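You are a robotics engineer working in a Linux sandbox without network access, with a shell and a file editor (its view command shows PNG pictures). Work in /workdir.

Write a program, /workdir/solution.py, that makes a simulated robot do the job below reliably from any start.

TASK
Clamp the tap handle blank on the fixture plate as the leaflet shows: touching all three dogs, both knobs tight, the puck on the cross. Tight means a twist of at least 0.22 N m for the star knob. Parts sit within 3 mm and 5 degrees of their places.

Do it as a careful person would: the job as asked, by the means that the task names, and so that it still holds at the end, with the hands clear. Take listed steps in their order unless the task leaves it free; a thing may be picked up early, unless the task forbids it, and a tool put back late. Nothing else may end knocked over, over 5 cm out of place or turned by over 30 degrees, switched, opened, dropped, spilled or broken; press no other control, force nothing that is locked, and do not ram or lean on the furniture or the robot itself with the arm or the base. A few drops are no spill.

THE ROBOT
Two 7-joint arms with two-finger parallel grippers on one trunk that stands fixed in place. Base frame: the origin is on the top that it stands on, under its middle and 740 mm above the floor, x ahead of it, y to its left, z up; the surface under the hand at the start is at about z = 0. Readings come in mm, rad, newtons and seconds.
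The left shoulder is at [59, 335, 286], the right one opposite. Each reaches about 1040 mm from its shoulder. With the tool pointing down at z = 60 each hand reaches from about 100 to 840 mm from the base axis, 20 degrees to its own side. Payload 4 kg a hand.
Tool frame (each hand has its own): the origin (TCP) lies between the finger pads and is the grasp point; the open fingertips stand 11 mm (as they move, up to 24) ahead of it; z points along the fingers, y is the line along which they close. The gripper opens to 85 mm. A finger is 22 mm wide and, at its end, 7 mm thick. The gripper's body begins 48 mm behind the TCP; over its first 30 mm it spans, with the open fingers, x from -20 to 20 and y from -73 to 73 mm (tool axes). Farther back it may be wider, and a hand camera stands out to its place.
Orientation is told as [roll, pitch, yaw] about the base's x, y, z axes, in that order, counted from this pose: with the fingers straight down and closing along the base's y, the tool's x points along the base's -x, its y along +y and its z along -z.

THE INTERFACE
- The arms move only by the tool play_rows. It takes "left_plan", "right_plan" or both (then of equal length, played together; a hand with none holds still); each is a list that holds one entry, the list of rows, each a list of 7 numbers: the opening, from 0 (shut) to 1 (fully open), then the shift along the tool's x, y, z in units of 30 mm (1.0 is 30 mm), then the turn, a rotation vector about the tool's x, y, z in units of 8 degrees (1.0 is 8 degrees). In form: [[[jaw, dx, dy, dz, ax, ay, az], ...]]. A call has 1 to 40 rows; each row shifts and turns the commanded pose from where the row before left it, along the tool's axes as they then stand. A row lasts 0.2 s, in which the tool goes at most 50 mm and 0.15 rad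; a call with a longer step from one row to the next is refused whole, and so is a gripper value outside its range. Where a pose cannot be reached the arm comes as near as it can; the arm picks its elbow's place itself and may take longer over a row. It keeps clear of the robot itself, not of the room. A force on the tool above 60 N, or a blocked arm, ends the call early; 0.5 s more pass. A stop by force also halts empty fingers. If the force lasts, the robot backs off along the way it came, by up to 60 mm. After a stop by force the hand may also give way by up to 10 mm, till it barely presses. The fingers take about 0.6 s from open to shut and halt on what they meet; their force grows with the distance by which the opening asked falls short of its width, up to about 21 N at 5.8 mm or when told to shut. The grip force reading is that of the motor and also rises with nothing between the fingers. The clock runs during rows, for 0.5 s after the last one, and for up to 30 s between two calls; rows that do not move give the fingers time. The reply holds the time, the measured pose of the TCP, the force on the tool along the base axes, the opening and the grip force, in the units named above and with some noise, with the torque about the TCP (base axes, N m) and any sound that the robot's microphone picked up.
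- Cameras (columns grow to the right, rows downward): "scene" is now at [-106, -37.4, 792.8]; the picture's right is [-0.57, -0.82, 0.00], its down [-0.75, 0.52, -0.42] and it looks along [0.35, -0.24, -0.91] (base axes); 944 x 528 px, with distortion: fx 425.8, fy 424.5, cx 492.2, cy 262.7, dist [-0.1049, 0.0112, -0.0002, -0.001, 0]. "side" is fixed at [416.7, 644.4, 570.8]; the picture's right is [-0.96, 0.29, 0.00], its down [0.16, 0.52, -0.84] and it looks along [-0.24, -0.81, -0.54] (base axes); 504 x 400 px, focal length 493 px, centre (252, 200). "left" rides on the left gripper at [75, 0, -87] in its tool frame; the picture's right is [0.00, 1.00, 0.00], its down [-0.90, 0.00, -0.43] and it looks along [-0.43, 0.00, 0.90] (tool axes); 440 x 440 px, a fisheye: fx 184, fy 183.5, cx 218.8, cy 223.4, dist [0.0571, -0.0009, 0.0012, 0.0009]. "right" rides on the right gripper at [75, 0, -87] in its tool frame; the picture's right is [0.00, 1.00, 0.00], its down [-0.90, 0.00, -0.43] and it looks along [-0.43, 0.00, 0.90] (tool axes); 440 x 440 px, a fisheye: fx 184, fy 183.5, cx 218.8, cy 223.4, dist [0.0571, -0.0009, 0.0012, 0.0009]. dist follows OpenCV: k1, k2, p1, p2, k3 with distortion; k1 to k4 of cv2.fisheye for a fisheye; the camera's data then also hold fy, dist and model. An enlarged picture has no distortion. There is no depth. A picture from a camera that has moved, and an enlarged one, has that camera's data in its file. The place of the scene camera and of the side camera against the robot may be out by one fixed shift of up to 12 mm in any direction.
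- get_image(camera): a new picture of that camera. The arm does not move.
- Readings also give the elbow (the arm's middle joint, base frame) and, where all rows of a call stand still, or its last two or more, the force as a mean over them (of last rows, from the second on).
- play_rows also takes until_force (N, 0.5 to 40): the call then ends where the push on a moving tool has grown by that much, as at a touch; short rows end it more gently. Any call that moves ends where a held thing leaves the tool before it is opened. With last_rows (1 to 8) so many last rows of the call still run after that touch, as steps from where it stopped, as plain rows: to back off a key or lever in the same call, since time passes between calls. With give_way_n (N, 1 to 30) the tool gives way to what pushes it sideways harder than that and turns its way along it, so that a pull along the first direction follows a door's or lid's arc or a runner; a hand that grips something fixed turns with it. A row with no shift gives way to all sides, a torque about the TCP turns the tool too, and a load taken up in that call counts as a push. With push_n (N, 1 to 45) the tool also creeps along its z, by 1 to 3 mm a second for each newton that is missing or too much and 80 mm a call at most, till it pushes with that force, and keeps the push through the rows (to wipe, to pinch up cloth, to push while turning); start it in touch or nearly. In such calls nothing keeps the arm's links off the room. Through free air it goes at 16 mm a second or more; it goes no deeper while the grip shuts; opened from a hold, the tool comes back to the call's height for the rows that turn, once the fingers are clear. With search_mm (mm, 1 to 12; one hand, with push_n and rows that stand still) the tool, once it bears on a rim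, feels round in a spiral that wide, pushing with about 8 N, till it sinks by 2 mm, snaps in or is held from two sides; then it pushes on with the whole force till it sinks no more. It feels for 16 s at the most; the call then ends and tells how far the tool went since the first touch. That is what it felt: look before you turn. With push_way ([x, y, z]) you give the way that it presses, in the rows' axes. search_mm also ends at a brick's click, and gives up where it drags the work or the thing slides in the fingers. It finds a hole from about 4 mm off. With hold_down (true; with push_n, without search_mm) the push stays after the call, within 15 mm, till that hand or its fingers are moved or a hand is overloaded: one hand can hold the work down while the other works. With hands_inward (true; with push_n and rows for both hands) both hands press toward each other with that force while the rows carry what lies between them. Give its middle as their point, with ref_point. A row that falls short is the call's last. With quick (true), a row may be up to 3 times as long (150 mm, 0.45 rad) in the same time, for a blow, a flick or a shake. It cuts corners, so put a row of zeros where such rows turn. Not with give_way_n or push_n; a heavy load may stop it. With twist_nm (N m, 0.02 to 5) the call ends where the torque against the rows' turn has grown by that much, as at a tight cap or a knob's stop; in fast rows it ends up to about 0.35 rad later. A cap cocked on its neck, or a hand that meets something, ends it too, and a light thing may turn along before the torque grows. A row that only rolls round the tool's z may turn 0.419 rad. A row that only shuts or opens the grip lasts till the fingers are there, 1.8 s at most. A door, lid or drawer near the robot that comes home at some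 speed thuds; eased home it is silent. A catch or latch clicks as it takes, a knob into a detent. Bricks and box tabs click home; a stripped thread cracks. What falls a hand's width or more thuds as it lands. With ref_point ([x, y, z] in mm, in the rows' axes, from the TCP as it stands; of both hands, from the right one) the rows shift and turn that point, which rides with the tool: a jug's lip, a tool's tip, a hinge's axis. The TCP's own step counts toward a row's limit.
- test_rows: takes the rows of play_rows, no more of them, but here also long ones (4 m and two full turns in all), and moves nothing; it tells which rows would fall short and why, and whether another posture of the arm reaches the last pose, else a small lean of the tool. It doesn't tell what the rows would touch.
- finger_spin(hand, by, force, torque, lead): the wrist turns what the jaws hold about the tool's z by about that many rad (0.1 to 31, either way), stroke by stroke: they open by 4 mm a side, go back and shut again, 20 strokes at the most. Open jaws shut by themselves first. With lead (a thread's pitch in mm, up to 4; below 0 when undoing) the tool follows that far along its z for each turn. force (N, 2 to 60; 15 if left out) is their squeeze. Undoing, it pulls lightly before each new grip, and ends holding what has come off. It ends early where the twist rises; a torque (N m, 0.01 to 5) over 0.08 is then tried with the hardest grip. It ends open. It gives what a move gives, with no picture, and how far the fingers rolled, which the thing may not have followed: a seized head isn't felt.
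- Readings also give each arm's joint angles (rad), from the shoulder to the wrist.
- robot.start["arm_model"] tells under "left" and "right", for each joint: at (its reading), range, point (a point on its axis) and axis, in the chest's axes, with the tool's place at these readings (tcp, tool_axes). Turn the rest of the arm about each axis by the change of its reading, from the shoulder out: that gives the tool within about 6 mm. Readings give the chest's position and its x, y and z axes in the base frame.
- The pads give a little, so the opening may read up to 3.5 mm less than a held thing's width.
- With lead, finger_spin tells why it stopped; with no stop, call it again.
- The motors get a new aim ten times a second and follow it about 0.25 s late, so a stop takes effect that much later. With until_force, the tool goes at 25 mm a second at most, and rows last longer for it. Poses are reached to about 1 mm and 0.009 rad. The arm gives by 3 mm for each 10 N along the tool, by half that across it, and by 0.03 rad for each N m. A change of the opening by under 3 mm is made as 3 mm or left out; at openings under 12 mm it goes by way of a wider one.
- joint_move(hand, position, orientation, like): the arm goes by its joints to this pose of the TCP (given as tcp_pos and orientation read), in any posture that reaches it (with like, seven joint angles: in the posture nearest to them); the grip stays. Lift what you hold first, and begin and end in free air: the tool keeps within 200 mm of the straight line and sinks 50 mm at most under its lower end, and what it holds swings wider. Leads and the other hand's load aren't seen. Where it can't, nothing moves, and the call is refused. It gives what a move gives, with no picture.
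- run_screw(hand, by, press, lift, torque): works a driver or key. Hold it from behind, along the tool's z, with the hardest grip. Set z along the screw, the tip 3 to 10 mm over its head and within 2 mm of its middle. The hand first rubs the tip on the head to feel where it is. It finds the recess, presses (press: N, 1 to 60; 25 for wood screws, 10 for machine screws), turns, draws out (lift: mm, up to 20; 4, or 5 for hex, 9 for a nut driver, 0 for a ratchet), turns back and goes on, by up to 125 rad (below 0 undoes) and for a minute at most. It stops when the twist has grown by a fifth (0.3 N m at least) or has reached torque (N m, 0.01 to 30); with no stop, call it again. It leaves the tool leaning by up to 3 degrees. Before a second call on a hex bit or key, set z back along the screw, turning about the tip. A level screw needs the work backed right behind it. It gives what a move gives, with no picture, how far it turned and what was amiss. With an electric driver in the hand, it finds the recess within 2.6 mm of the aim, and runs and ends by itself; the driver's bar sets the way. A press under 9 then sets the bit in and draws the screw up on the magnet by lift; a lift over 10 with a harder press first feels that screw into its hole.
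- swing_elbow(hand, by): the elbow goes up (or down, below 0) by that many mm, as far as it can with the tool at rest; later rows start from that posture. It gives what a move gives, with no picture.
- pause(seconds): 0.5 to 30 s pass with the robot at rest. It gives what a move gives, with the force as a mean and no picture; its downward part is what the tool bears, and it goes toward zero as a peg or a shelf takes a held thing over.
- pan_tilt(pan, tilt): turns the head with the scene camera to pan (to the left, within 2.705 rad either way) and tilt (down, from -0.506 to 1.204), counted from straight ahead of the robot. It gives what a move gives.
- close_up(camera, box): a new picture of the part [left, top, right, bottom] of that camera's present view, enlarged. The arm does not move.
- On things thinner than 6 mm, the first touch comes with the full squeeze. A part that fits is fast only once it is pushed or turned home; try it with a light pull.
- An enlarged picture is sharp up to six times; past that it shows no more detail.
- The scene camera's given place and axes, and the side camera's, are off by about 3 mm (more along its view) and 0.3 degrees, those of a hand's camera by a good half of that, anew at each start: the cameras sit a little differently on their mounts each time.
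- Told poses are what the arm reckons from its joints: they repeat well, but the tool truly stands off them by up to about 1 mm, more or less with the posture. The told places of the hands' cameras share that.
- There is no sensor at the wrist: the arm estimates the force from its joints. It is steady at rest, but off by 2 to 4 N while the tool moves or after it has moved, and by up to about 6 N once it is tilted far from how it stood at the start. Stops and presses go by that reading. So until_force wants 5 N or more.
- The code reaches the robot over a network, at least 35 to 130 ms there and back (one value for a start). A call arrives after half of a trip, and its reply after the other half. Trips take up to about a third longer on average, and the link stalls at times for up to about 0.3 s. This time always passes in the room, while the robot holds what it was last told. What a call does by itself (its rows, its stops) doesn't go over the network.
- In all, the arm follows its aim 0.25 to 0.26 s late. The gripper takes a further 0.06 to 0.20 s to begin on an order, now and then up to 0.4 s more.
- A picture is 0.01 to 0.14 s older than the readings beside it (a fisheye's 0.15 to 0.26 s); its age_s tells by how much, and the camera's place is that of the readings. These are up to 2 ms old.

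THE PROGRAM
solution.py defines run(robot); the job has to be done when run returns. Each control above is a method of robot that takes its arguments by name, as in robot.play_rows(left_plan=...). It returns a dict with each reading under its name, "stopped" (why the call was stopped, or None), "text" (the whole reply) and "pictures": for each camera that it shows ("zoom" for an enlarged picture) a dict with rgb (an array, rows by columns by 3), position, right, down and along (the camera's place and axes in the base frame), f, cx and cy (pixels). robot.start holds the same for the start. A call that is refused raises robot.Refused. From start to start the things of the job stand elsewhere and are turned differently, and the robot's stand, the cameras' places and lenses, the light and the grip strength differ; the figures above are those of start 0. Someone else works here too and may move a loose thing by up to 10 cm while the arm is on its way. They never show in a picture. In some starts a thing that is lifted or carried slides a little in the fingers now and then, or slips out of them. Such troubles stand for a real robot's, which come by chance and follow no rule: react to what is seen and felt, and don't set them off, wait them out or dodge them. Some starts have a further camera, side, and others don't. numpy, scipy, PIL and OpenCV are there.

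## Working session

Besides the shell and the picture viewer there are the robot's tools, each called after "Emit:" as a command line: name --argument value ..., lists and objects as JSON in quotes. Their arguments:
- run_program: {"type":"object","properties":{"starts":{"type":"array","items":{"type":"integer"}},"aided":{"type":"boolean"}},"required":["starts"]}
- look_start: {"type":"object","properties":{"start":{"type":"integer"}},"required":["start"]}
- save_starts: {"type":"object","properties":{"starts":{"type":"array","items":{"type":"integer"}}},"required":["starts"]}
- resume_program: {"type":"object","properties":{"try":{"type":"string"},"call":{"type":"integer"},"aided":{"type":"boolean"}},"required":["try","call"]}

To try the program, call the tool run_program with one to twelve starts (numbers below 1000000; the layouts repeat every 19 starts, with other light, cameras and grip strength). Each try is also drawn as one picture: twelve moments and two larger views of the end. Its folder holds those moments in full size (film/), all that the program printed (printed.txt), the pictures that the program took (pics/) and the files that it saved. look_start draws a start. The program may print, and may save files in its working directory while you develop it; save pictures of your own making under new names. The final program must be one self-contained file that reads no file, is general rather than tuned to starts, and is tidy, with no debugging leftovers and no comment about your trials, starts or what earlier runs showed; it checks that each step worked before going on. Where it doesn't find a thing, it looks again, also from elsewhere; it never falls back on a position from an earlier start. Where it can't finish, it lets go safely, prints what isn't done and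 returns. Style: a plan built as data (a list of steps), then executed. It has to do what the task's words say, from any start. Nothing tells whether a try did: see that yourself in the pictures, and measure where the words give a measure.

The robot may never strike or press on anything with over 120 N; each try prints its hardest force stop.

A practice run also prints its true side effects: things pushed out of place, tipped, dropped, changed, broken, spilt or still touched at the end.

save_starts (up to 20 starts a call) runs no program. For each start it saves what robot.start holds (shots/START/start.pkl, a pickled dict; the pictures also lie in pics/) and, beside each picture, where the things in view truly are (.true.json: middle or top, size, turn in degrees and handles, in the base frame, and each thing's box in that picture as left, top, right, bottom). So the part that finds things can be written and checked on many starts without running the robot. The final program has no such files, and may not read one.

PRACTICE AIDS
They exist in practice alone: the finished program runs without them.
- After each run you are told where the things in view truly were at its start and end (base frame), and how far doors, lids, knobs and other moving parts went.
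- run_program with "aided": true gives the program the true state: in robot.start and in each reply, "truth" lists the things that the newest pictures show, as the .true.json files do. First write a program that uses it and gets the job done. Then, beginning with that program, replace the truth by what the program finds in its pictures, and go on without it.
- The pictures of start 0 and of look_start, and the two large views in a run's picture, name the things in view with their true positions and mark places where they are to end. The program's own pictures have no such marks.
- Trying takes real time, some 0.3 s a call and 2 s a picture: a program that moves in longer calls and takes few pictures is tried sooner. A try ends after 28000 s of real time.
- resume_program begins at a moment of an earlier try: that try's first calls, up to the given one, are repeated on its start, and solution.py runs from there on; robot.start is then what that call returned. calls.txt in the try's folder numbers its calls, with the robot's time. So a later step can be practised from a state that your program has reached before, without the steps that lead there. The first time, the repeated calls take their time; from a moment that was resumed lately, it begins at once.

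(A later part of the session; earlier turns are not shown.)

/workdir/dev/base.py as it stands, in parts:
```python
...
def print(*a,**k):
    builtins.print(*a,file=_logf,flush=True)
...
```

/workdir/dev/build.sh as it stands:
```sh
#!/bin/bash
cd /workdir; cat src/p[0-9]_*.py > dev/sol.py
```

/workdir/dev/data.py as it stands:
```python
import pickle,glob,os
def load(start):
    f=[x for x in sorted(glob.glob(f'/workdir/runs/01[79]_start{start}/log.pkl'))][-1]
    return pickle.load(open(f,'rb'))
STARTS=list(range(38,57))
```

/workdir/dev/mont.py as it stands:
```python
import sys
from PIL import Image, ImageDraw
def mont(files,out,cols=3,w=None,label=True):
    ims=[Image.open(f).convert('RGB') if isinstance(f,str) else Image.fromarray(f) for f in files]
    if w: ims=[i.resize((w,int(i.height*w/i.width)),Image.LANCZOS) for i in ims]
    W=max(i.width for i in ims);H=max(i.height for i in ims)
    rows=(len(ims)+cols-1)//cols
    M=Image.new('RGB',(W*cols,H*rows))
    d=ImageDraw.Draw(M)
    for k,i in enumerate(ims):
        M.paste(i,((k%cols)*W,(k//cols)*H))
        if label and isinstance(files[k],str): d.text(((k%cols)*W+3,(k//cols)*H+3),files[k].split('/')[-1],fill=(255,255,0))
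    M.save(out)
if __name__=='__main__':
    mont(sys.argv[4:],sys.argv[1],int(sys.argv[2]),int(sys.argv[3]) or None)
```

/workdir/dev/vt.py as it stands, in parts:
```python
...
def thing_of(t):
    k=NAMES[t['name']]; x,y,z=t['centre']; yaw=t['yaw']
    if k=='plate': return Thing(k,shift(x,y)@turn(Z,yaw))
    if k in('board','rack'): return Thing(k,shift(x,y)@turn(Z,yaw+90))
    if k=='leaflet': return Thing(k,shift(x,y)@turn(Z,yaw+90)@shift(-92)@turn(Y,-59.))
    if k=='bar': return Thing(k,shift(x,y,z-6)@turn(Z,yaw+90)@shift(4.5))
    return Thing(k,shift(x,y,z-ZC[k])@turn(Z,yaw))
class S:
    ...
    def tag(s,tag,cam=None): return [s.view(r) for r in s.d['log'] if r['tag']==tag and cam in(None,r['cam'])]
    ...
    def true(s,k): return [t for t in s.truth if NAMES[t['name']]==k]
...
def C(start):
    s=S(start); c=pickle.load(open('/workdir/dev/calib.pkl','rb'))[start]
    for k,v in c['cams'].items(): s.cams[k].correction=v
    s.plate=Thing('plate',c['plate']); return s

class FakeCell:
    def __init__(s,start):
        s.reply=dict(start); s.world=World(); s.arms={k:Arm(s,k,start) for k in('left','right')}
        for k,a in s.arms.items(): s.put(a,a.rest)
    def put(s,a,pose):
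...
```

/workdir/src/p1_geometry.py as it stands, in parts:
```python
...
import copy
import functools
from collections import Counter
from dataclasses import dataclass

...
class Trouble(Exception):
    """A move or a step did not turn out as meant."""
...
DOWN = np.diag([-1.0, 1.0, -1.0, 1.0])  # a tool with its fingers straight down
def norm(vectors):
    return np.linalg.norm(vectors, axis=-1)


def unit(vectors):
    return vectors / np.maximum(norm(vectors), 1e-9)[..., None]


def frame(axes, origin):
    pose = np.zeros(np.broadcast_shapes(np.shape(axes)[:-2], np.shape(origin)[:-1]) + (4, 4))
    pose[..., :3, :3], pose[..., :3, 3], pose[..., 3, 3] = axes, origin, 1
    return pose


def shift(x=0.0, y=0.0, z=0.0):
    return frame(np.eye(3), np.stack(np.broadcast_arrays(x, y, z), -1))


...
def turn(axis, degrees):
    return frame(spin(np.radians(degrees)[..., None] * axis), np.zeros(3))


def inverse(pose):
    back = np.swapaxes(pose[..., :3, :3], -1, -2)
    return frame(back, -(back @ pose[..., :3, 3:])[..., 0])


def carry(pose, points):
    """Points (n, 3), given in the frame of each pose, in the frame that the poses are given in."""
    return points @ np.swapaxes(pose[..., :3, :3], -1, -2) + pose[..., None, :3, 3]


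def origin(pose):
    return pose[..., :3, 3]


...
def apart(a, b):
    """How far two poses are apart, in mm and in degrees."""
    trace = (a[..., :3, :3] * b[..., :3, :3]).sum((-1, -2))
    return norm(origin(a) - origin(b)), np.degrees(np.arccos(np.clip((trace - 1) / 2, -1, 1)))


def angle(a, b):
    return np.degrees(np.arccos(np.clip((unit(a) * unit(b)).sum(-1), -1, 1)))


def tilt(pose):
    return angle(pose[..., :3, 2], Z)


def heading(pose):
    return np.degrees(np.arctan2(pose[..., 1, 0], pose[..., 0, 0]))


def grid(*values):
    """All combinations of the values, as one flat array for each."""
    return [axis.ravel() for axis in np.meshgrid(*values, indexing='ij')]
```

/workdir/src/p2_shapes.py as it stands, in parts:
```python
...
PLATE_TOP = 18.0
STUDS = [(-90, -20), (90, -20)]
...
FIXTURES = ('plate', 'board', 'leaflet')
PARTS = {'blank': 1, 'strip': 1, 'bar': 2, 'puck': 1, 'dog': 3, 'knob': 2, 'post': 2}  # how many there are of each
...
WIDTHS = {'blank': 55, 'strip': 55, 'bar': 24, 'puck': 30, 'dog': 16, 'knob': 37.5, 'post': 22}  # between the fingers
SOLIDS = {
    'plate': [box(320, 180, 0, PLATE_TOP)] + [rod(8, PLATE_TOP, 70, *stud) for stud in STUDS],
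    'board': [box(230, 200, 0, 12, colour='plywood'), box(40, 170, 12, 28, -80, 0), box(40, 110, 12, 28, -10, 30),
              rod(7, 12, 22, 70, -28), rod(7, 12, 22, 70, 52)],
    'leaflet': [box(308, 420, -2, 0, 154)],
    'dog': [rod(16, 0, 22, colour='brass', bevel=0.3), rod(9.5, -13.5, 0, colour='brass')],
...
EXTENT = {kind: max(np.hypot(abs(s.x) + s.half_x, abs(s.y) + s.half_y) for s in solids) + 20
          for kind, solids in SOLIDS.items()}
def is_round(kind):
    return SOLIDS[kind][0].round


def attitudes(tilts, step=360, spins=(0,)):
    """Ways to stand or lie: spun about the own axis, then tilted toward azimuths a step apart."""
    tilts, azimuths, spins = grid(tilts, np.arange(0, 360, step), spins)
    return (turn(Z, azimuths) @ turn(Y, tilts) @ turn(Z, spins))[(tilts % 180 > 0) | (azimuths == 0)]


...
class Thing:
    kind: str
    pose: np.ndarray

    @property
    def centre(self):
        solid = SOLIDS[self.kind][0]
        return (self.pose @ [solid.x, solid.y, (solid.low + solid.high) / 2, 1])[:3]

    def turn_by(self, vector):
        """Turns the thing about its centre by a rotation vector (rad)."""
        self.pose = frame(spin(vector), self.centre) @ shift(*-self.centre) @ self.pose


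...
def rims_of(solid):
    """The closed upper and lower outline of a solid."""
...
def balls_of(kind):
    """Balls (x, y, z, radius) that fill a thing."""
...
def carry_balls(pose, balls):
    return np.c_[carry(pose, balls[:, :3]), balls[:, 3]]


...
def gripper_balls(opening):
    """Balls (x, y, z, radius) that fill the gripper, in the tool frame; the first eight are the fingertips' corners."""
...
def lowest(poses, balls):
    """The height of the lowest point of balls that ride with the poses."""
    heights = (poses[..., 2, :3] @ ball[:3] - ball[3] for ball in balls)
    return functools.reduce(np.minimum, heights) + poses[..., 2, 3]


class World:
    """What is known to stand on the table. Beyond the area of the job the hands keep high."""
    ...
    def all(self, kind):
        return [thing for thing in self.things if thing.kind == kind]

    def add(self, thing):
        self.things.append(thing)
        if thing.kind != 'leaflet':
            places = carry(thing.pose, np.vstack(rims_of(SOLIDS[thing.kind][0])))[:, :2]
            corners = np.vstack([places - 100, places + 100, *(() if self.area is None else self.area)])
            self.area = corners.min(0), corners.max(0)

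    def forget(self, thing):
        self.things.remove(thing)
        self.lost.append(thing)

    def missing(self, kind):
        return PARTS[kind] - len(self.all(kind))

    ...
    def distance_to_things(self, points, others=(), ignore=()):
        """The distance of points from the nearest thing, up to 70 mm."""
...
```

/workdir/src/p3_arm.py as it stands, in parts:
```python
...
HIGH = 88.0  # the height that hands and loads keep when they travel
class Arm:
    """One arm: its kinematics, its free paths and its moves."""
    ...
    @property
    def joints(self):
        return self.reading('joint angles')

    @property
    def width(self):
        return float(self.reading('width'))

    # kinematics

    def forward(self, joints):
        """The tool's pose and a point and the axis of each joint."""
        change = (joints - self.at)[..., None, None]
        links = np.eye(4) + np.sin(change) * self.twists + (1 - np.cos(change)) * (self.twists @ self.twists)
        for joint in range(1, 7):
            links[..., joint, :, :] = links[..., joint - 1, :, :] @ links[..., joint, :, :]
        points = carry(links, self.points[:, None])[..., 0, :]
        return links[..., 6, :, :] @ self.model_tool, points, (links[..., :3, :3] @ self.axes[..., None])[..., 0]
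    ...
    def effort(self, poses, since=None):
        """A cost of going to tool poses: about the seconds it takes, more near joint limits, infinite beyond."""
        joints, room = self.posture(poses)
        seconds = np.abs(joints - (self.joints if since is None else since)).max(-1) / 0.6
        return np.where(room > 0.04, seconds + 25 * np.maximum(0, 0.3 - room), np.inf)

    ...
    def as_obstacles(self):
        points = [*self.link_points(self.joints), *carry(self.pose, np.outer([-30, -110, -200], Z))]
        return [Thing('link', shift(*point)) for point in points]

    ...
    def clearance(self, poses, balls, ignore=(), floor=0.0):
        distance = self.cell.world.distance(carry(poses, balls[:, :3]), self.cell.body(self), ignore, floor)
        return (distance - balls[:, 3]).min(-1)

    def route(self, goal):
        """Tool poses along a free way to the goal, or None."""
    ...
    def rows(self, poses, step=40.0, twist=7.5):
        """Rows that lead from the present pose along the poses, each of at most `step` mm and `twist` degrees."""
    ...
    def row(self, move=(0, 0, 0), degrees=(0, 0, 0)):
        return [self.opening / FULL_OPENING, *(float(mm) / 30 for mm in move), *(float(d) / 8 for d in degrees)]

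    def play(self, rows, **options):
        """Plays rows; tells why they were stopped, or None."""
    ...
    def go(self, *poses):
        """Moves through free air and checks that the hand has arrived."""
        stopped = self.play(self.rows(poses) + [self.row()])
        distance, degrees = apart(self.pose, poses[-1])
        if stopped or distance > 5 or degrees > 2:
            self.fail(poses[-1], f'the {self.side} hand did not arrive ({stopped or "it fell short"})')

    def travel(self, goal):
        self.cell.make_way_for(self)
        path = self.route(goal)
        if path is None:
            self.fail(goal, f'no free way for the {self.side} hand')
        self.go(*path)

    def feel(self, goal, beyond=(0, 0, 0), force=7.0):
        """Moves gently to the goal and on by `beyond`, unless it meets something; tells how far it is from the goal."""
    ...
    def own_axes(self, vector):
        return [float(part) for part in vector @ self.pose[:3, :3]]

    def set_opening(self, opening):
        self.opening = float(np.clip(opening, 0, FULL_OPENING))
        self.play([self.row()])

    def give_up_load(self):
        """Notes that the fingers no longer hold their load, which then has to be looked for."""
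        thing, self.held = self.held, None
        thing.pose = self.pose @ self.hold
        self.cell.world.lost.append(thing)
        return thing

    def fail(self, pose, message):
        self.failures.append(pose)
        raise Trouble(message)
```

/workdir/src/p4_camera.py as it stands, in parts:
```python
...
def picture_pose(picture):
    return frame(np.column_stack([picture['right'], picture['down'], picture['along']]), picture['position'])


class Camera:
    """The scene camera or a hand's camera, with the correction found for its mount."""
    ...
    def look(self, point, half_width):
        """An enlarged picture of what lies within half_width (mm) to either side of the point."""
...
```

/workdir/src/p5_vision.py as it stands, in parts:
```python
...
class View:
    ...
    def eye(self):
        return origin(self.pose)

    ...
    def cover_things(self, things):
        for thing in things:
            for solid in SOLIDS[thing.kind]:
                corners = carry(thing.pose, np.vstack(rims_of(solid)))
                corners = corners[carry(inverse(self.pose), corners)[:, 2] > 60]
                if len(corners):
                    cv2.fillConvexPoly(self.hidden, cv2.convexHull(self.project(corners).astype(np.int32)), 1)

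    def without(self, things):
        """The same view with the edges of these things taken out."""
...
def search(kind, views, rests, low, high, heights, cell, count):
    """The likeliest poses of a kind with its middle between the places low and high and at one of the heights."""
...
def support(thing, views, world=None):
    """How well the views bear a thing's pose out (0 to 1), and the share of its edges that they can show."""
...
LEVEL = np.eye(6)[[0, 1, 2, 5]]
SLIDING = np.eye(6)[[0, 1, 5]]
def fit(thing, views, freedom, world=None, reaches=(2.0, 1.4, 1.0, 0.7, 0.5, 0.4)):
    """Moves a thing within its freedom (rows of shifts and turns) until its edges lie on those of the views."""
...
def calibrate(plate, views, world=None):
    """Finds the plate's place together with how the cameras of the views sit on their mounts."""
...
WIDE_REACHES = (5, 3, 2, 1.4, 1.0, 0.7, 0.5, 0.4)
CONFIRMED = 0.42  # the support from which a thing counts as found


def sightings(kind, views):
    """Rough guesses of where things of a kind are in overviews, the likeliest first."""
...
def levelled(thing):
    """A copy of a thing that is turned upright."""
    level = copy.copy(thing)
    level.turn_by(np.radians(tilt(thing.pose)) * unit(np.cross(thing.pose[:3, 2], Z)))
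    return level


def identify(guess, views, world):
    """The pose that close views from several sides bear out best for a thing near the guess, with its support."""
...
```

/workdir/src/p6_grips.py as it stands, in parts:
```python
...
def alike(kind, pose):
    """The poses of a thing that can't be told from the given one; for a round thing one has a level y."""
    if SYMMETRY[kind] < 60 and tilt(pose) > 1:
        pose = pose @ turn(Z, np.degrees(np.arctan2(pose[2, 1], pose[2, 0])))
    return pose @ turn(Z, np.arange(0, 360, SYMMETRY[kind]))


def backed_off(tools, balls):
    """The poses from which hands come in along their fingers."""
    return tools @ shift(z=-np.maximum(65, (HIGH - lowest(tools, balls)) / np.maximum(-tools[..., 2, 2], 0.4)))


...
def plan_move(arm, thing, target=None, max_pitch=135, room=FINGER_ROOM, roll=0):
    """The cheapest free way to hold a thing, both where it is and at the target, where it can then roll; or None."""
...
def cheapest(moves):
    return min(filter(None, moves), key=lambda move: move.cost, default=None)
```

```bash
cd /workdir && cat > src/p7_cell.py <<'EOF'
# ---------------------------------------------------------------- the robot as a whole

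class Cell:
    """The robot, with what it knows of the table. One arm works at a time; the other rests at its side."""

    def __init__(self, robot):
        self.robot, self.reply = robot, robot.start
        self.world = World()
        self.arms = [Arm(self, side, robot.start) for side in ('left', 'right')]
        for arm in self.arms:
            arm.camera = Camera(self, arm.side, robot.start['pictures'][arm.side], arm)
        self.scene = Camera(self, 'scene', robot.start['pictures']['scene'])

    def call(self, control, **arguments):
        self.reply = getattr(self.robot, control)(**arguments)

    def body(self, arm=None, own=True):
        """The parts of the robot that an arm has to keep clear of."""
        parts = [Thing('mast', np.eye(4))]
        for other in self.arms:
            if own or other is not arm:
                parts.append(Thing('column', shift(*other.shoulder[:2])))
            if other is not arm:
                parts += other.as_obstacles()
        return parts

    def make_way_for(self, arm):
        """Brings the other arm, or both, to rest."""
        for other in self.arms:
            if other is not arm and not other.resting:
                other.follow_route(other.rest)

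    def arms_for(self, point):
        """The arms, the handier one for a place first."""
        return sorted(self.arms, key=lambda arm: norm((point - arm.shoulder)[:2]) + 200 * arm.resting)

    def turn_head(self, pan):
        self.call('pan_tilt', pan=pan, tilt=1.2)
        self.scene.mount = picture_pose(self.robot.get_image(camera='scene')['pictures']['scene'])

    def view_from_elsewhere(self, arm, point, half_width, earlier=(), height=None, yaw=None):
        """Brings a hand's camera over the point, well away from the earlier views, and takes a picture."""
        self.make_way_for(arm)
        height = height or max(160 + 0.4 * half_width, 1.75 * half_width)
        yaws = np.r_[heading(arm.pose @ DOWN), np.arange(0, 360, 30.0)] if yaw is None else [yaw]
        slant, azimuth, yaws, lean, rise = grid([0.3, 0.5, 0.7], np.radians(np.arange(0, 360, 30)), yaws,
                                                [0, 15, 30, -15], [0, 40, 110])
        eyes = point + (height + rise)[:, None] * np.c_[slant * np.cos(azimuth), slant * np.sin(azimuth), 1 + 0 * slant]
        poses = frame(np.eye(3), eyes) @ turn(unit(np.cross(Z, point - arm.shoulder)), lean) @ turn(Z, yaws) @ DOWN
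        poses = poses @ shift(*-origin(arm.camera.mount))
        off_axis = angle((poses @ arm.camera.mount)[:, :3, 2], point - eyes)
        cost = np.maximum(arm.effort(poses), apart(poses, arm.pose)[0] / 200)
        cost += 2 * slant ** 2 + np.abs(lean) / 30 + rise / 20 + np.where(off_axis < 35, (off_axis / 25) ** 2, np.inf)
        for view in earlier:
            cost[angle(eyes - point, view.eye - point) < 30] = np.inf
        balls = arm.balls()
        for index in np.argsort(cost)[:min(400, np.isfinite(cost).sum())]:
            sight = np.linspace(eyes[index], point, 20)[2:-4]
            in_the_way = norm(sight[:, None] - carry(poses[index], balls[:, :3])) - balls[:, 3]
            if (in_the_way.min(1) > np.linspace(3, 20, len(sight))).all() \
                    and arm.clearance(poses[index], balls, floor=HIGH - 18) > 18 \
                    and self.world.distance_to_things(sight, self.body(arm)).min() > 0:
                path = arm.route(poses[index])
                if path:
                    arm.go(*path)
                    return arm.camera.look(point, half_width)
        return None


def close_half_width(kind):
    return max(50, EXTENT[kind] - 8)


class Scout:
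    """Finds the things, and keeps the knowledge of them up to date."""

    def __init__(self, cell):
        self.cell, self.world = cell, cell.world
        self.unused_overview = None

    def overview(self, pan=-0.1):
        """With the arms out of the way: a wide view of the table, and sharper views of its parts."""
        self.cell.make_way_for(None)
        self.cell.turn_head(pan)
        wide = [self.cell.scene.look([330, -100, 0], 720)]
        sharp = [self.cell.scene.look([x, y, 15], 235) for x in (165, 385) for y in (220, -130, -480)]
        for view in wide + sharp:
            view.cover_things(self.cell.body() + self.world.all('leaflet'))
        return wide, sharp

    def find_fixture(self, kind, wide, sharp):
        wide = [view.without(self.world.things) for view in wide]
        views, freedom, flips = (wide, SLIDING, [0]) if kind == 'leaflet' else (sharp, LEVEL, [0, 180])
        rated = []
        for guess in sightings(kind, wide)[:3]:
            fit(guess, wide, SLIDING, reaches=(10, 8, 6, 5, 4, 3, 2))
            for flip in flips:
                thing = fit(Thing(kind, guess.pose @ turn(Z, flip)), views, freedom, reaches=(8, 6, *WIDE_REACHES))
                rated.append((support(thing, views)[0], thing))
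        score, thing = max(rated, key=lambda item: item[0], default=(0, None))
        if score < CONFIRMED:
            raise Trouble(f'the {kind} was not found')
        return thing

    def survey(self, pan):
        """Finds the plate, the pin board and the leaflet, and trues the cameras on the plate."""
        self.world.things.clear()
        wide, sharp = self.overview(pan)
        for kind in FIXTURES:
            self.world.add(self.find_fixture(kind, wide, sharp))
        plate, scene = self.world.plate, self.cell.scene
        as_seen = plate.pose
        plate.pose = shift(z=-as_seen[2, 3]) @ as_seen
        for arm in self.cell.arms:
            views = self.calibration_views(arm, origin(plate.pose) + PLATE_TOP * Z)
            place = origin(plate.pose)[:2]
            plate.pose = search('plate', views, [turn(Z, heading(plate.pose))], place - 20, place + 20, [9], 2, 1)[0][1]
            calibrate(plate, views)
            if support(plate, views)[0] < CONFIRMED:
                raise Trouble(f'the {arm.side} camera does not make out the plate')
        change = plate.pose @ inverse(as_seen)
        scene.correction = inverse(scene.mount) @ change @ scene.mount @ scene.correction
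        calibrate(plate, sharp + views)
        for thing, views in zip(self.world.things[1:], (sharp, wide)):
            thing.pose = change @ thing.pose
            thing.pose[2, 3] = 0
            fit(thing, views, SLIDING, reaches=(8, 6, *WIDE_REACHES))
        for view in wide + sharp:
            view.cover_things(self.world.all('leaflet'))
        self.unused_overview = wide, sharp

    def calibration_views(self, arm, point):
        facing = np.degrees(np.arctan2(*(arm.shoulder - point)[1::-1]))
        views = [self.cell.view_from_elsewhere(arm, point, 120, height=200, yaw=facing + yaw) for yaw in (-70, 0, 70)]
        if not any(views):
            raise Trouble(f'the {arm.side} camera finds no place to look at the plate from')
        return list(filter(None, views))

    def hand_view(self, point, half_width):
        """A view of a place by whichever hand can take it, in a list."""
        views = (self.cell.view_from_elsewhere(arm, point, half_width) for arm in self.cell.arms_for(point))
        return list(itertools.islice(filter(None, views), 1))

    def searches(self):
        """Views to look for missing things in, from the likeliest places on: for large things and for small ones."""
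        last_place = self.world.lost[-1].centre if self.world.lost else np.array([300.0, 0, 20])
        while self.world.lost:
            thing = self.world.lost.pop()
            if self.world.missing(thing.kind):
                views = self.hand_view(np.r_[thing.centre[:2], 20], min(220, 100 + EXTENT[thing.kind]))
                yield views, views
        (wide, sharp), self.unused_overview = self.unused_overview or self.overview(), None
        if any(self.world.missing(kind) for kind in PARTS if not is_round(kind)):
            wide = wide + self.hand_view(self.cell.arms[1].shoulder * [1, 1, 0] + [235, -150, 20], 220)
        yield wide, sharp
        places = np.stack(grid([170, 400], [-560, -310, -60, 190, 440], [20]), -1)
        for place in sorted(places, key=lambda place: norm(place - last_place)):
            views = self.hand_view(place, 160)
            yield views, views

    def take_stock(self):
        """Makes sure that the place of every part is known."""
        searches = self.searches()
        while missing := [kind for kind in PARTS if self.world.missing(kind)]:
            large, small = next(searches, (None, None))
            if large is None:
                raise Trouble('not found: ' + ', '.join(missing))
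            for kind in missing:
                views = [view.without(self.world.things) for view in (small if is_round(kind) else large)]
                guesses = [guess for guess in sightings(kind, views) if not self.is_taken(guess)]
                for guess in guesses[:self.world.missing(kind) + 1]:
                    if self.world.missing(kind):
                        self.inspect(guess)
        self.world.lost.clear()

    def is_taken(self, thing):
        """Whether a known part is where this one is thought to be."""
        return any(norm(thing.centre - other.centre) < 11 for other in self.world.things if other.kind in PARTS)

    def inspect(self, guess, expected=False):
        """Looks at a place from two sides, and takes in the thing if it is there."""
        half_width, views = close_half_width(guess.kind), []
        for arm in self.cell.arms_for(guess.centre):
            while len(views) < 2 and (view := self.cell.view_from_elsewhere(arm, guess.centre, half_width, views)):
                views.append(view)
        if len(views) < 2:
            return None
        thing = fit(copy.copy(guess), views, LEVEL, self.world, WIDE_REACHES[2:])
        if not expected or support(thing, views, self.world)[0] < CONVINCING:
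            score, thing = identify(guess, [view.without(self.world.things) for view in views], self.world)
            if score < CONFIRMED or self.is_taken(thing):
                return None
        self.world.add(thing)
        return thing

    def review(self, view, thing):
        """Corrects the place of a part by a view of it, and forgets the parts that are missing from that view."""
        for part in [other for other in self.world.things if other.kind in PARTS]:
            if part is thing:
                fit(part, [view], SLIDING, self.world, WIDE_REACHES[2:])
            score, share = support(part, [view], self.world)
            if share > 0.7 and score < (0.3 if part is thing else 0.1):
                self.world.forget(part)


EOF
cat > src/p8_work.py <<'EOF'
# ---------------------------------------------------------------- the steps of the job

@dataclass(frozen=True)
class Step:
    """What to do, with which kind of thing, and where: in the plate's frame, whose z = 0 is the table."""
    action: str
    kind: str
    place: tuple = (0, 0, 0)
    heading: float = 0.0

    def __str__(self):
        return f'{self.action} the {self.kind} at {self.place[:2]}'


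ENTRY = {'dog': 13.5, 'post': 13.5, 'bar': 20.0}  # how far a part slides into its hole or onto its stud
SHORT_OF_DOGS = shift(3, -3)  # where long parts are set down, to be pushed home afterwards
STUD_TOP, THREAD_PITCH = 70.0, 1.25
SNUG_TWIST, FINAL_TWIST = 0.25, 0.4  # N m
PARKING_SPOTS = [(22.5, -42.5), (-22.5, -42.5), (22.5, -78), (-22.5, -78), (135, -42.5), (-135, -42.5)]


class Worker:
    """Carries the steps out. Whether a part is in its place is always judged by where it was last seen."""

    def __init__(self, cell, plan):
        self.cell, self.world, self.plan = cell, cell.world, plan
        self.scout = Scout(cell)
        self.finished = {}  # steps whose result can't be seen from a part's place, with the part they were done to
        self.tries = Counter()

    # the state of the job

    def place_of(self, step):
        return self.world.plate.pose @ shift(*step.place) @ turn(Z, step.heading)

    def occupant(self, step):
        """The part that sits at a step's place, or None."""
        for thing in self.world.all(step.kind):
            x, y, z = origin(inverse(self.place_of(step)) @ thing.pose)
            askew = apart(alike(thing.kind, thing.pose), self.place_of(step))[1].min()
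            if np.hypot(x, y) < (8 if step.kind in ('strip', 'blank') else 2.3) and tilt(thing.pose) < 4 \
                    and -2.3 < z < (9.5 if step.kind == 'knob' else 2.3) and (askew < 4 or is_round(step.kind)):
                return thing
        return None

    def loose(self):
        placed = [self.occupant(step) for step in self.plan if step.action == 'put']
        return [thing for thing in self.world.things if thing.kind in PARTS and thing not in placed]

    def gaps(self, thing):
        """How far a long part is from each of the three dogs."""
        dogs = np.array([origin(self.place_of(step)) for step in self.plan if step.kind == 'dog'])
        local = carry(inverse(thing.pose), dogs) * [1, 1, 0] + Z
        side = np.maximum(np.abs(local[:, 0]) - SOLIDS[thing.kind][0].half_x, np.abs(local[:, 1]) - SOLIDS[thing.kind][0].half_y)
        return side - WIDTHS['dog'] / 2

    def is_done(self, step):
        if step.action == 'put':
            return self.occupant(step) is not None
        if step.action == 'snug':
            thing = self.occupant(step)
            return step in self.finished and thing is not None and self.gaps(thing).max() < 1.0
        return step in self.finished

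    # handling

    def approach(self, move):
        """Brings the open hand round a thing, after a last look at it."""
        arm, thing = move.arm, move.thing
        grip = inverse(thing.pose) @ move.start @ move.grip
        self.cell.make_way_for(arm)
        arm.opening = move.opening
        arm.travel(backed_off(thing.pose @ grip, arm.balls()))
        before = thing.centre
        self.scout.review(arm.camera.look(thing.centre, close_half_width(thing.kind)), thing)
        if self.world.lost or norm(thing.centre - before) > 3:
            raise Trouble(f'something has moved at the {thing.kind}')
        goal = thing.pose @ grip
        if arm.feel(goal @ shift(z=-25)) > 4 or arm.feel(goal) > 3:
            self.world.forget(thing)
            arm.fail(goal, f'the fingers met something on their way to the {thing.kind}')

    def shut_on(self, arm, kind):
        arm.set_opening(0)
        if abs(arm.width - WIDTHS[kind]) > 4.5:
            arm.fail(arm.pose, f'the fingers closed to {arm.width:.0f} mm, which is not the width of the {kind}')

    def pick(self, move):
        arm, thing = move.arm, move.thing
        start = inverse(thing.pose) @ move.start
        self.approach(move)
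        x, _, z = origin(inverse(arm.pose) @ thing.pose @ start) - origin(inverse(move.grip))
        self.world.forget(thing)
        self.shut_on(arm, thing.kind)
        self.world.lost.remove(thing)
        arm.held, arm.hold = thing, shift(x, 0, z) @ inverse(move.grip)
        arm.go(shift(z=15) @ arm.pose, shift(z=max(30, HIGH - lowest(arm.pose, arm.balls()))) @ arm.pose)

    def check_hold(self, arm):
        """Looks whether the load has slid or turned in the fingers."""
        kind, tool = arm.held.kind, arm.pose
        resting = Thing(kind, tool @ arm.hold)
        point = origin(tool @ shift(x=100, z=15)) if kind in ('strip', 'blank') else resting.centre
        views = [arm.camera.look(point, min(70, EXTENT[kind] + 5))]
        freedom = np.zeros((3, 6))
        freedom[:2, :3], freedom[2, 3:] = tool[:3, [0, 2]].T, tool[:3, 1]
        best = support(resting, views)[0] * 1.3 + 0.03
        for drop, swing in zip(*grid([0, 4, 8], [0, -12, 12])):
            pose = shift(z=-drop) @ tool @ shift(z=15) @ turn(Y, swing) @ shift(z=-15) @ arm.hold
            thing = fit(Thing(kind, pose), views, freedom, reaches=WIDE_REACHES[2:])
            score = support(thing, views)[0]
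            if score > max(best, 0.3):
                best, arm.hold = score, inverse(tool) @ thing.pose

    def lower(self, arm, target, entry):
        """Carries the load over the target and lowers it; tells how far above the target it came to rest."""
        plate, balls = self.world.plate, arm.balls()
        on_plate = inverse(plate.pose) @ target
        goal = target @ inverse(arm.hold)
        arm.travel(shift(z=max(entry + 15, HIGH - lowest(goal, balls))) @ goal)
        self.check_hold(arm)
        view = arm.camera.look(origin(target), 110)
        view.cover_things([Thing(arm.held.kind, arm.pose @ arm.hold)])
        fit(plate, [view], SLIDING, self.world)
        goal = plate.pose @ on_plate @ inverse(arm.hold)
        arm.go(shift(z=origin(arm.pose - goal)[2]) @ goal)
        if arm.feel(shift(z=entry + 6) @ goal) < 4:
            arm.go(shift(z=entry + 4) @ goal)
            arm.feel(goal, beyond=-4 * Z, force=6)
        return origin(arm.pose - goal)[2]

    def feel_for_hole(self, arm, push, reach):
        """Presses down and feels round till the load sinks; tells how far it sank."""
        before = arm.pose
        arm.play([arm.row()] * 3, push_n=push, search_mm=reach, push_way=arm.own_axes(-Z))
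        return origin(before - arm.pose)[2]

    def start_thread(self, arm):
        """Centres the knob on its stud, gives it a third of a turn, and tells whether it then resists a pull."""
        self.feel_for_hole(arm, 6, 3)
        arm.play([arm.row(degrees=23.9 * Z)] * 5, push_n=5)
        return arm.feel(shift(z=7) @ arm.pose, force=6) > 3

    def seat(self, arm, target):
        """Brings the load to rest at the target; tells whether it got there."""
        kind = arm.held.kind
        entry = ENTRY.get(kind, 0)
        left = self.lower(arm, target, entry)
        if kind == 'knob':
            return left < 4 and self.start_thread(arm)
        if entry and 3 < left < entry + 5:
            left -= self.feel_for_hole(arm, 10, 4)
        return left < max(4, entry - 6)

    def release(self, arm):
        """Lets go of the load, draws the hand back and looks at where the thing has come to lie."""
        thing = arm.give_up_load()
        arm.set_opening(WIDTHS[thing.kind] + FINGER_ROOM)
        self.withdraw(arm)
        if self.scout.inspect(levelled(thing) if tilt(thing.pose) < 10 else thing, expected=tilt(thing.pose) < 10):
            self.world.lost.remove(thing)

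    def withdraw(self, arm):
        if lowest(arm.pose, arm.balls()) < HIGH - 5:
            arm.go(arm.pose @ shift(z=-20), backed_off(arm.pose, arm.balls()))

    def target_of(self, step):
        """Where a step's part is let go of."""
        if step.kind == 'knob':
            return shift(z=STUD_TOP - 1 - step.place[2]) @ self.place_of(step)
        return self.place_of(step) @ SHORT_OF_DOGS if step.kind in ('strip', 'blank') else self.place_of(step)

    def direct_move(self, thing, step):
        limits = dict(max_pitch=0, roll=120) if thing.kind == 'knob' else {}
        return cheapest(plan_move(arm, thing, self.target_of(step), **limits) for arm in self.cell.arms)

    def is_free(self, kind, pose, things, room):
        balls = carry_balls(pose, balls_of(kind))
        return (World(things).distance_to_things(balls[:, :3]) - balls[:, 3]).min() > room

    def parking_poses(self, thing):
        """Poses in which a small part can be left on free spots of the plate, the best first."""
        rests = attitudes((90,), 45) if thing.kind in ENTRY else attitudes((0, 20, 38, 55), 90)
        others = [other for other in self.world.things if other is not thing and other is not self.world.plate]
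        for rest in rests[np.argsort(tilt(rests), kind='stable')]:
            for spot in PARKING_SPOTS:
                pose = self.world.plate.pose @ shift(*spot) @ rest @ shift(*-Thing(thing.kind, np.eye(4)).centre)
                rims = np.vstack([rim for solid in SOLIDS[thing.kind] for rim in rims_of(solid)])
                pose = shift(z=PLATE_TOP - carry(pose, rims)[:, 2].min()) @ pose
                if self.is_free(thing.kind, pose, others, 12):
                    yield pose

    def parking_move(self, thing):
        """A move that leaves a part where it is easier to take for its own step; or None."""
        step = next(step for step in self.plan if step.kind == thing.kind and not self.is_done(step))
        arms = [arm for arm in self.cell.arms if plan_move(arm, thing)]
        for pose in self.parking_poses(thing) if arms and is_round(thing.kind) else ():
            move = cheapest(plan_move(arm, thing, pose) for arm in arms)
            if move and (thing.kind not in ENTRY or self.direct_move(Thing(thing.kind, pose), step)):
                return move
        return None

    def park_one(self, things):
        """Moves the first of these things that can be moved to a parking spot."""
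        move = next(filter(None, map(self.parking_move, things)), None)
        if move is None:
            raise Trouble(f'there is no way to take the {things[0].kind}')
        self.pick(move)
        self.lower(move.arm, move.target, 0)
        self.release(move.arm)

    # actions

    def survey(self, step):
        self.scout.survey(pan=(-0.1, 0.15, -0.35)[self.tries[step] % 3])
        self.finished[step] = None

    def put(self, step):
        loose = self.loose()
        things = [thing for thing in loose if thing.kind == step.kind]
        in_the_way = [thing for thing in loose if thing not in things
                      and not self.is_free(step.kind, self.target_of(step), [thing], 5)]
        if in_the_way:
            return self.park_one(in_the_way)
        move = cheapest(self.direct_move(thing, step) for thing in things)
        if move is None:
            near = [other for other in loose if min(norm(other.centre - thing.centre) for thing in things) < 70]
            return self.park_one(sorted(near, key=lambda thing: thing.kind != step.kind))
        arm = move.arm
        self.pick(move)
        for _ in range(3):
            if self.seat(arm, move.target):
                return self.release(arm)
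            arm.go(shift(z=max(5, HIGH - lowest(arm.pose, arm.balls()))) @ arm.pose)
        arm.fail(arm.pose, f'the {step.kind} does not go into its place')

    def snug(self, step):
        """Presses a long part against the two dogs at its side with one finger, and wipes it along to the third."""
        thing = self.occupant(step)
        move = cheapest(plan_move(arm, thing, max_pitch=0, room=16) for arm in self.cell.arms)
        if move is None:
            raise Trouble(f'there is no way to push the {step.kind}')
        arm = move.arm
        self.approach(move)
        along, across = self.world.plate.pose[:3, :2].T
        arm.feel(shift(*((12 + self.gaps(thing)[1:].max()) * across)) @ arm.pose, force=5)
        wipe = shift(*(-(self.gaps(thing)[0] + 4) * along)) @ arm.pose
        arm.play(arm.rows([wipe], step=1.5), push_n=6, push_way=arm.own_axes(across))
        arm.go(shift(*(-6 * across)) @ arm.pose)
        self.withdraw(arm)
        self.finished[step] = None
        self.look_again(thing, self.place_of(step))

    def look_again(self, thing, expected):
        self.world.things.remove(thing)
        found = self.scout.inspect(Thing(thing.kind, expected), expected=True)
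        if not found:
            self.world.lost.append(thing)
        return found

    def tighten(self, step):
        """Screws a knob down, stroke by stroke, till it takes the twist."""
        knob = self.occupant(step)
        for stroke in (240, 180, 120, 60):
            if move := cheapest(plan_move(arm, knob, max_pitch=0, room=13, roll=stroke) for arm in self.cell.arms):
                break
        else:
            raise Trouble('there is no room to turn the knob')
        arm, count = move.arm, int(np.ceil(stroke / 24))
        self.approach(move)
        first = arm.pose
        for _ in range(12 * 360 // stroke):
            self.shut_on(arm, 'knob')
            turning = arm.row(THREAD_PITCH * stroke / count / 360 * Z, 0.999 * stroke / count * Z)
            snug = arm.play([turning] * count, twist_nm=SNUG_TWIST)
            arm.set_opening(move.opening)
            turned = (heading(first) - heading(arm.pose) + 20) % 360 - 20
            if snug:
                break
            arm.play([arm.row(degrees=-turned / count * 0.99 * Z)] * count)
        self.shut_on(arm, 'knob')
        tight = arm.play([arm.row(degrees=1.2 * Z)] * 25, twist_nm=FINAL_TWIST)
        arm.set_opening(move.opening)
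        expected = shift(*origin(self.place_of(step))) @ turn(Z, heading(arm.pose @ inverse(move.grip)))
        self.withdraw(arm)
        knob = self.look_again(knob, expected)
        if not (tight and 'torque' in tight and knob and abs(origin(knob.pose - expected)[2]) < 1.5):
            raise Trouble('the knob is not tight on its bar')
        self.finished[step] = None

    def check(self, step):
        """Draws the hands clear and looks once more at all the parts."""
        _, views = self.scout.overview()
        for thing in [thing for thing in self.world.things if thing.kind in PARTS]:
            score, share = support(thing, views, self.world)
            if share > 0.6 and score < 0.15:
                self.world.forget(thing)
        if not self.world.lost:
            self.finished[step] = None

    def recover(self):
        """After trouble: sets down what is held, opens the fingers and draws the hands back."""
        for arm in self.cell.arms:
            if arm.held:
                self.put_aside(arm)
            elif arm.opening == 0:
                arm.set_opening(arm.width + FINGER_ROOM)
            self.withdraw(arm)

    def put_aside(self, arm):
        thing = arm.held
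        if lowest(arm.pose, arm.balls()) > HIGH - 25:
            poses = self.parking_poses(thing) if is_round(thing.kind) else [thing.pose]
            move = next(filter(None, (plan_move(arm, thing, pose) for pose in poses)), None)
            if move:
                self.lower(arm, move.target, 0)
            else:
                arm.feel(shift(z=-lowest(arm.pose, arm.balls())) @ arm.pose)
        self.release(arm)


EOF
cat > src/p9_plan.py <<'EOF'
# ---------------------------------------------------------------- the plan

STOCK_PLACE = (-2, 34.5)  # the middle of a long part that touches all three dogs
PLAN = [
    Step('survey', 'plate'),
    *(Step('put', 'dog', (*hole, 18)) for hole in ((-135, 25), (-45, 70), (90, 70))),
    Step('put', 'strip', (*STOCK_PLACE, 18)),
    Step('snug', 'strip', (*STOCK_PLACE, 18)),
    Step('put', 'blank', (*STOCK_PLACE, 26)),
    Step('snug', 'blank', (*STOCK_PLACE, 26)),
    *(Step('put', 'post', (u, -65, 18)) for u, _ in STUDS),
    *(Step('put', 'bar', (*stud, 50), heading=90) for stud in STUDS),
    *(Step('put', 'knob', (*stud, 62)) for stud in STUDS),
    *(Step('tighten', 'knob', (*stud, 62)) for stud in STUDS),
    Step('put', 'puck', (*STOCK_PLACE, 50)),
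    Step('check', 'plate'),
]
MAX_TRIES = 8


def run(robot):
    worker = Worker(Cell(robot), PLAN)
    troubles = (Trouble, robot.Refused)

    def undone():
        return [step for step in PLAN if not worker.is_done(step)]

    while undone() and max(worker.tries.values(), default=0) < MAX_TRIES:
        step = undone()[0]
        try:
            worker.recover()
            if step.action != 'survey':
                worker.scout.take_stock()
                step = undone()[0]
            getattr(worker, step.action)(step)
        except troubles as trouble:
            print(f'Trouble with "{step}": {trouble}')
        worker.tries[step] += 1
    try:
        worker.recover()
        worker.cell.make_way_for(None)
    except troubles as trouble:
        print(f'Trouble on the way to rest: {trouble}')
    print('Not done: ' + '; '.join(map(str, undone())) if undone() else 'The blank is clamped.')
EOF
python - <<'EOF'
def sub(f,a,b):
    s=open(f).read(); assert s.count(a)==1,(f,a,s.count(a)); open(f,'w').write(s.replace(a,b))
f='src/p3_arm.py'
sub(f,'''    def travel(self, goal):
        self.cell.make_way_for(self)
        path = self.route(goal)
        if path is None:
            self.fail(goal, f'no free way for the {self.side} hand')
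        self.go(*path)
''','''    def travel(self, goal):
        path = self.route(goal)
        if path is None:
            self.fail(goal, f'no free way for the {self.side} hand')
        self.go(*path)
''')
sub(f,'''    # kinematics
''','''    @property
    def resting(self):
        return apart(self.pose, self.rest)[0] < 20

    # kinematics
''')
sub('src/p7_cell.py','other.follow_route(other.rest)','other.travel(other.rest)')
sub('src/p1_geometry.py','import functools\n','import functools\nimport itertools\n')
sub('src/p5_vision.py','''CONFIRMED = 0.42  # the support from which a thing counts as found
''','''CONFIRMED = 0.42  # the support from which a thing counts as found
CONVINCING = 0.5  # the support from which no other pose is tried for a thing that is where it was expected
''')
sub('src/p2_shapes.py','''    def add(self, thing):''','''    @property
    def plate(self):
        return self.all('plate')[0]

    def add(self, thing):''')
EOF
dev/build.sh; cd dev; cat > mkworlds.py <<'EOF'
from vt import *
import sys
out={}
for st in STARTS[int(sys.argv[1])::2]:
    s=C(st)
    W=World(); W.add(s.plate)
    for k in('board','leaflet'):
        if s.true(k): W.add(thing_of(s.true(k)[0]))
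        else:
            wide=s.tag('wide'); tiles=s.tag('tile'); c=[]
            for g in sightings(k,wide)[:3]:
                fit(g,wide,SLIDING,None,(10,7,5,3,2)); fit(g,tiles,SLIDING,None,WIDE_REACHES); c.append((support(g,tiles)[0],g))
            W.add(max(c,key=lambda x:x[0])[1])
    for k,n in PARTS.items():
        for t in s.true(k):
            g=thing_of(t)
            if t['tilt']: g.pose=shift(*(np.array(t['centre'])-g.centre))@g.pose
            sp,th=identify(g,[v.without(W.things) for v in s.near(t)],W); W.add(th)
    out[st]=dict(things=[(t.kind,t.pose) for t in W.things],start={k:v for k,v in s.d['start'].items() if k not in('pictures','truth')})
pickle.dump(out,open(f'worlds{sys.argv[1]}.pkl','wb'))
EOF
sed -i 's/s.arms={k:Arm(s,k,start) for k in(.left.,.right.)}/s.arms=[Arm(s,k,start) for k in("left","right")]/; s/for k,a in s.arms.items(): s.put(a,a.rest)/for a in s.arms: s.put(a,a.rest)/' vt.py
(python mkworlds.py 0 & python mkworlds.py 1; wait); ls -la worlds*
```

```text
-rw-r--r-- 1 agent agent 59887 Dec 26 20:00 worlds0.pkl
-rw-r--r-- 1 agent agent 53890 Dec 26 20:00 worlds1.pkl
```

```bash
cd /workdir/dev; cat > tp.py <<'EOF'
from vt import *
import sys
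WS={**pickle.load(open('worlds0.pkl','rb')),**pickle.load(open('worlds1.pkl','rb'))}
def lean(p): return angle(p[:3,2],-Z)
class W2(Worker):
    def pick(s,m):
        s.m=m
        if not m.arm.resting: pass
        for a in s.cell.arms:
            if a is not m.arm: s.cell.put(a,a.rest)
        h=backed_off(m.start@m.grip,gripper_balls(m.opening)); m.arm.opening=m.opening
        r=m.arm.route(h); s.cell.put(m.arm,h)
        s.world.things.remove(m.thing); m.arm.held=m.thing; m.arm.hold=inverse(m.grip); s.cell.reply[m.arm.side+'_width']=WIDTHS[m.thing.kind]
        p=m.start@m.grip; s.cell.put(m.arm,shift(z=max(30,HIGH-lowest(p,m.arm.balls())))@p)
        g=m.target@m.grip; h=shift(z=max(ENTRY.get(m.thing.kind,0)+15,HIGH-lowest(g,m.arm.balls())))@g
        r2=m.arm.route(h); s.cell.put(m.arm,h)
        s.out.append(f"{m.thing.kind}{m.arm.side[0].upper()}{m.cost:.0f}({lean(p):.0f}>{lean(g):.0f})"+('' if r else '!r1')+('' if r2 else '!r2'))
    def seat(s,a,t): return True
    def lower(s,a,t,e): s.out[-1]='PARK:'+s.out[-1]
    def release(s,a):
        t=a.held; a.held=None; t.pose=s.m.target
        if tilt(t.pose)<60 and tilt(t.pose)>1: t=levelled(t); t.pose[2,3]=18
        s.world.add(t); a.opening=s.m.opening; s.cell.put(a,backed_off(s.m.target@s.m.grip,a.balls()))
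    def snug(s,step):
        t=s.occupant(step); m=cheapest(plan_move(arm, t, max_pitch=0, room=16) for arm in s.cell.arms)
        s.out.append(f"snug{m.arm.side[0]}" if m else 'NOSNUG'); t.pose=s.place_of(step); s.finished[step]=None
    def tighten(s,step):
        t=s.occupant(step)
        for stroke in (240, 180, 120, 60):
            if m := cheapest(plan_move(arm, t, max_pitch=0, room=13, roll=stroke) for arm in s.cell.arms): break
        s.out.append(f"tight{m.arm.side[0]}{stroke}" if m else 'NOTIGHT'); t.pose=s.place_of(step); s.finished[step]=None
for st in sorted(WS)[int(sys.argv[1])::2]:
    t0=time.time(); c=FakeCell(WS[st]['start'])
    for k,p in WS[st]['things']: c.world.add(Thing(k,p))
    plan=PLAN[1:-1]; w=W2(c,plan); w.out=[]
    for i in range(30):
        u=[s for s in plan if not w.is_done(s)]
        if not u: break
        try: getattr(w,u[0].action)(u[0])
        except Trouble as e: w.out.append('TROUBLE '+str(e)); break
    print(st%19,*w.out,round(time.time()-t0,1),flush=True)
EOF
(python tp.py 0 > o0.txt 2>&1 & python tp.py 1 > o1.txt 2>&1; wait; cat o0.txt o1.txt)
```

```text
0 dogL3(0>0) dogL4(15>15) dogL4(15>15) TROUBLE there is no way to take the strip 14.1
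2 dogR3(0>0) dogR3(0>0) dogR3(15>15) stripR5(8>8) snugr blankR3(8>8) snugr postR2(0>0) TROUBLE there is no way to take the post 16.6
4 dogL3(0>0) dogL2(0>0) dogL3(0>0) TROUBLE there is no way to take the strip 9.6
6 dogL4(0>0) dogL4(15>15) dogL4(15>15) TROUBLE there is no way to take the strip 9.2
8 dogR4(0>0) dogR4(15>15) PARK:dogR4(16>0)!r1 dogR18(45>45) stripR7(8>8) NOSNUG blankR3(16>16) snugr postR6(13>30) PARK:postR4(5>15) PARK:postR4(15>15) PARK:postR5(15>15) postR14(47>45) barL2(0>0) barL1(0>0) knobL1(0>0) knobL2(0>0) tightl240 tightl240 puckL7(11>30) 122.7
10 dogR4(0>0) dogR3(15>15) dogR4(15>15) stripR6(8>8) NOSNUG blankR3(16>16) snugr postR1(0>0) PARK:postR8(15>15) postR14(47>45)!r1!r2 barR4(8>8) TROUBLE there is no way to take the bar 27.2
12 dogR3(0>0) dogR2(0>0) dogR3(15>15) stripR5(8>8) snugr blankR2(8>8) snugr postR2(0>0) PARK:postR3(0>0) postR14(45>45) barL2(0>0) barR4(0>0) knobR2(0>0) knobL3(0>0) tightl240 tightl240 puckL7(17>30) 43.6
14 dogR4(0>0) dogR10(5>45) TROUBLE there is no way to take the dog 9.5
16 dogL3(0>0) dogL2(0>0) dogL3(0>0) TROUBLE there is no way to take the strip 20.9
18 dogR3(0>0) dogR2(0>0) PARK:dogR6(18>0)!r1 dogR18(45>45) stripR6(8>8) snugr blankR3(8>8) snugr postR2(0>0) postR5(15>15) barR2(8>8) barL3(0>0) knobL2(0>0) knobL3(0>0) tightl240 tightl240 PARK:puckR9(34>35) puckR4(15>15) 103.5
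1 dogR3(0>0) dogR2(0>0) dogR3(15>15) stripR6(8>8) snugr blankR3(8>8) snugr PARK:postR7(15>15) postR16(45>45) postR17(29>60) barR3(8>8) barR6(16>16) knobR1(0>0) PARK:knobR2(15>15) PARK:knobR2(15>15) PARK:knobR2(15>15) PARK:knobR2(15>15) PARK:knobR2(15>15) PARK:knobR2(15>15) PARK:knobR2(15>15) PARK:knobR2(15>15) PARK:knobR2(15>15) PARK:knobR2(15>15) PARK:knobR2(15>15) PARK:knobR2(15>15) PARK:knobR2(15>15) PARK:knobR2(15>15) PARK:knobR2(15>15) PARK:knobR2(15>15) PARK:knobR2(15>15) 56.7
3 dogL3(0>0) dogL4(15>15) PARK:dogR13(15>21) PARK:dogR7(15>15) PARK:dogR7(15>15) PARK:dogR7(0>15) PARK:dogR7(15>0) PARK:dogR7(0>15) PARK:dogR7(15>0) PARK:dogR7(0>15) PARK:dogR7(15>0) PARK:dogR7(0>15) PARK:dogR7(15>0) PARK:dogR7(0>15) PARK:dogR7(15>0) PARK:dogR7(0>15) PARK:dogR7(15>0) PARK:dogR7(0>15) PARK:dogR7(15>0) PARK:dogR7(0>15) PARK:dogR7(15>0) PARK:dogR7(0>15) PARK:dogR7(15>0) PARK:dogR7(0>15) PARK:dogR7(15>0) PARK:dogR7(0>15) PARK:dogR7(15>0) PARK:dogR7(0>15) PARK:dogR7(15>0) PARK:dogR7(0>15) 303.0
5 dogR3(0>0) dogR3(0>0) PARK:dogL4(3>0) dogL17(45>45) TROUBLE there is no way to take the strip 30.7
7 dogL4(0>0) dogL3(0>0) dogL5(15>15) TROUBLE there is no way to take the strip 8.9
9 dogL4(15>15) dogL4(15>15) dogL4(15>15) stripR6(0>0) snugr blankR4(8>8) snugr postR3(15>15) postR3(15>15) barR2(8>8) barL3(0>0) knobL2(0>0) knobL3(0>0) tightl240 tightl240 puckL10(21>45) 18.0
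11 dogR3(0>0) dogR3(0>0) dogR9(34>15)!r1 stripR6(8>8) snugr blankR3(8>8) snugr postR3(15>15) PARK:postR10(23>15) TROUBLE there is no way to take the post 54.4
13 dogL4(0>0) dogL4(15>15) dogR4(15>15) stripR6(8>8) NOSNUG blankR3(8>8) snugr postR4(15>15) postR6(12>30) barR2(8>8) barR5(16>16) knobR1(0>0) knobL3(0>0) tightl240 tightl240 puckL3(0>0) 13.6
15 dogL4(0>0) dogL3(15>15) dogL4(15>15) TROUBLE there is no way to take the strip 7.2
17 dogR3(0>0) dogR3(0>0) PARK:dogL8(24>0) dogL17(45>45)!r2 stripR6(8>8) NOSNUG blankR3(8>8) snugr postR3(0>0) PARK:postR5(0>15) PARK:postR12(45>45) PARK:postL11(15>0) postL12(45>45) barR4(0>0) barR7(16>16) knobR1(0>0) PARK:knobR2(15>15) PARK:knobR2(15>15) PARK:knobR2(15>15) PARK:knobR2(15>15) PARK:knobR2(15>15) PARK:knobR2(15>15) PARK:knobR2(15>15) PARK:knobR2(15>15) PARK:knobR2(15>15) PARK:knobR2(15>15) PARK:knobR2(15>15) PARK:knobR2(15>15) PARK:knobR2(15>15) PARK:knobR2(15>15) 77.8
```

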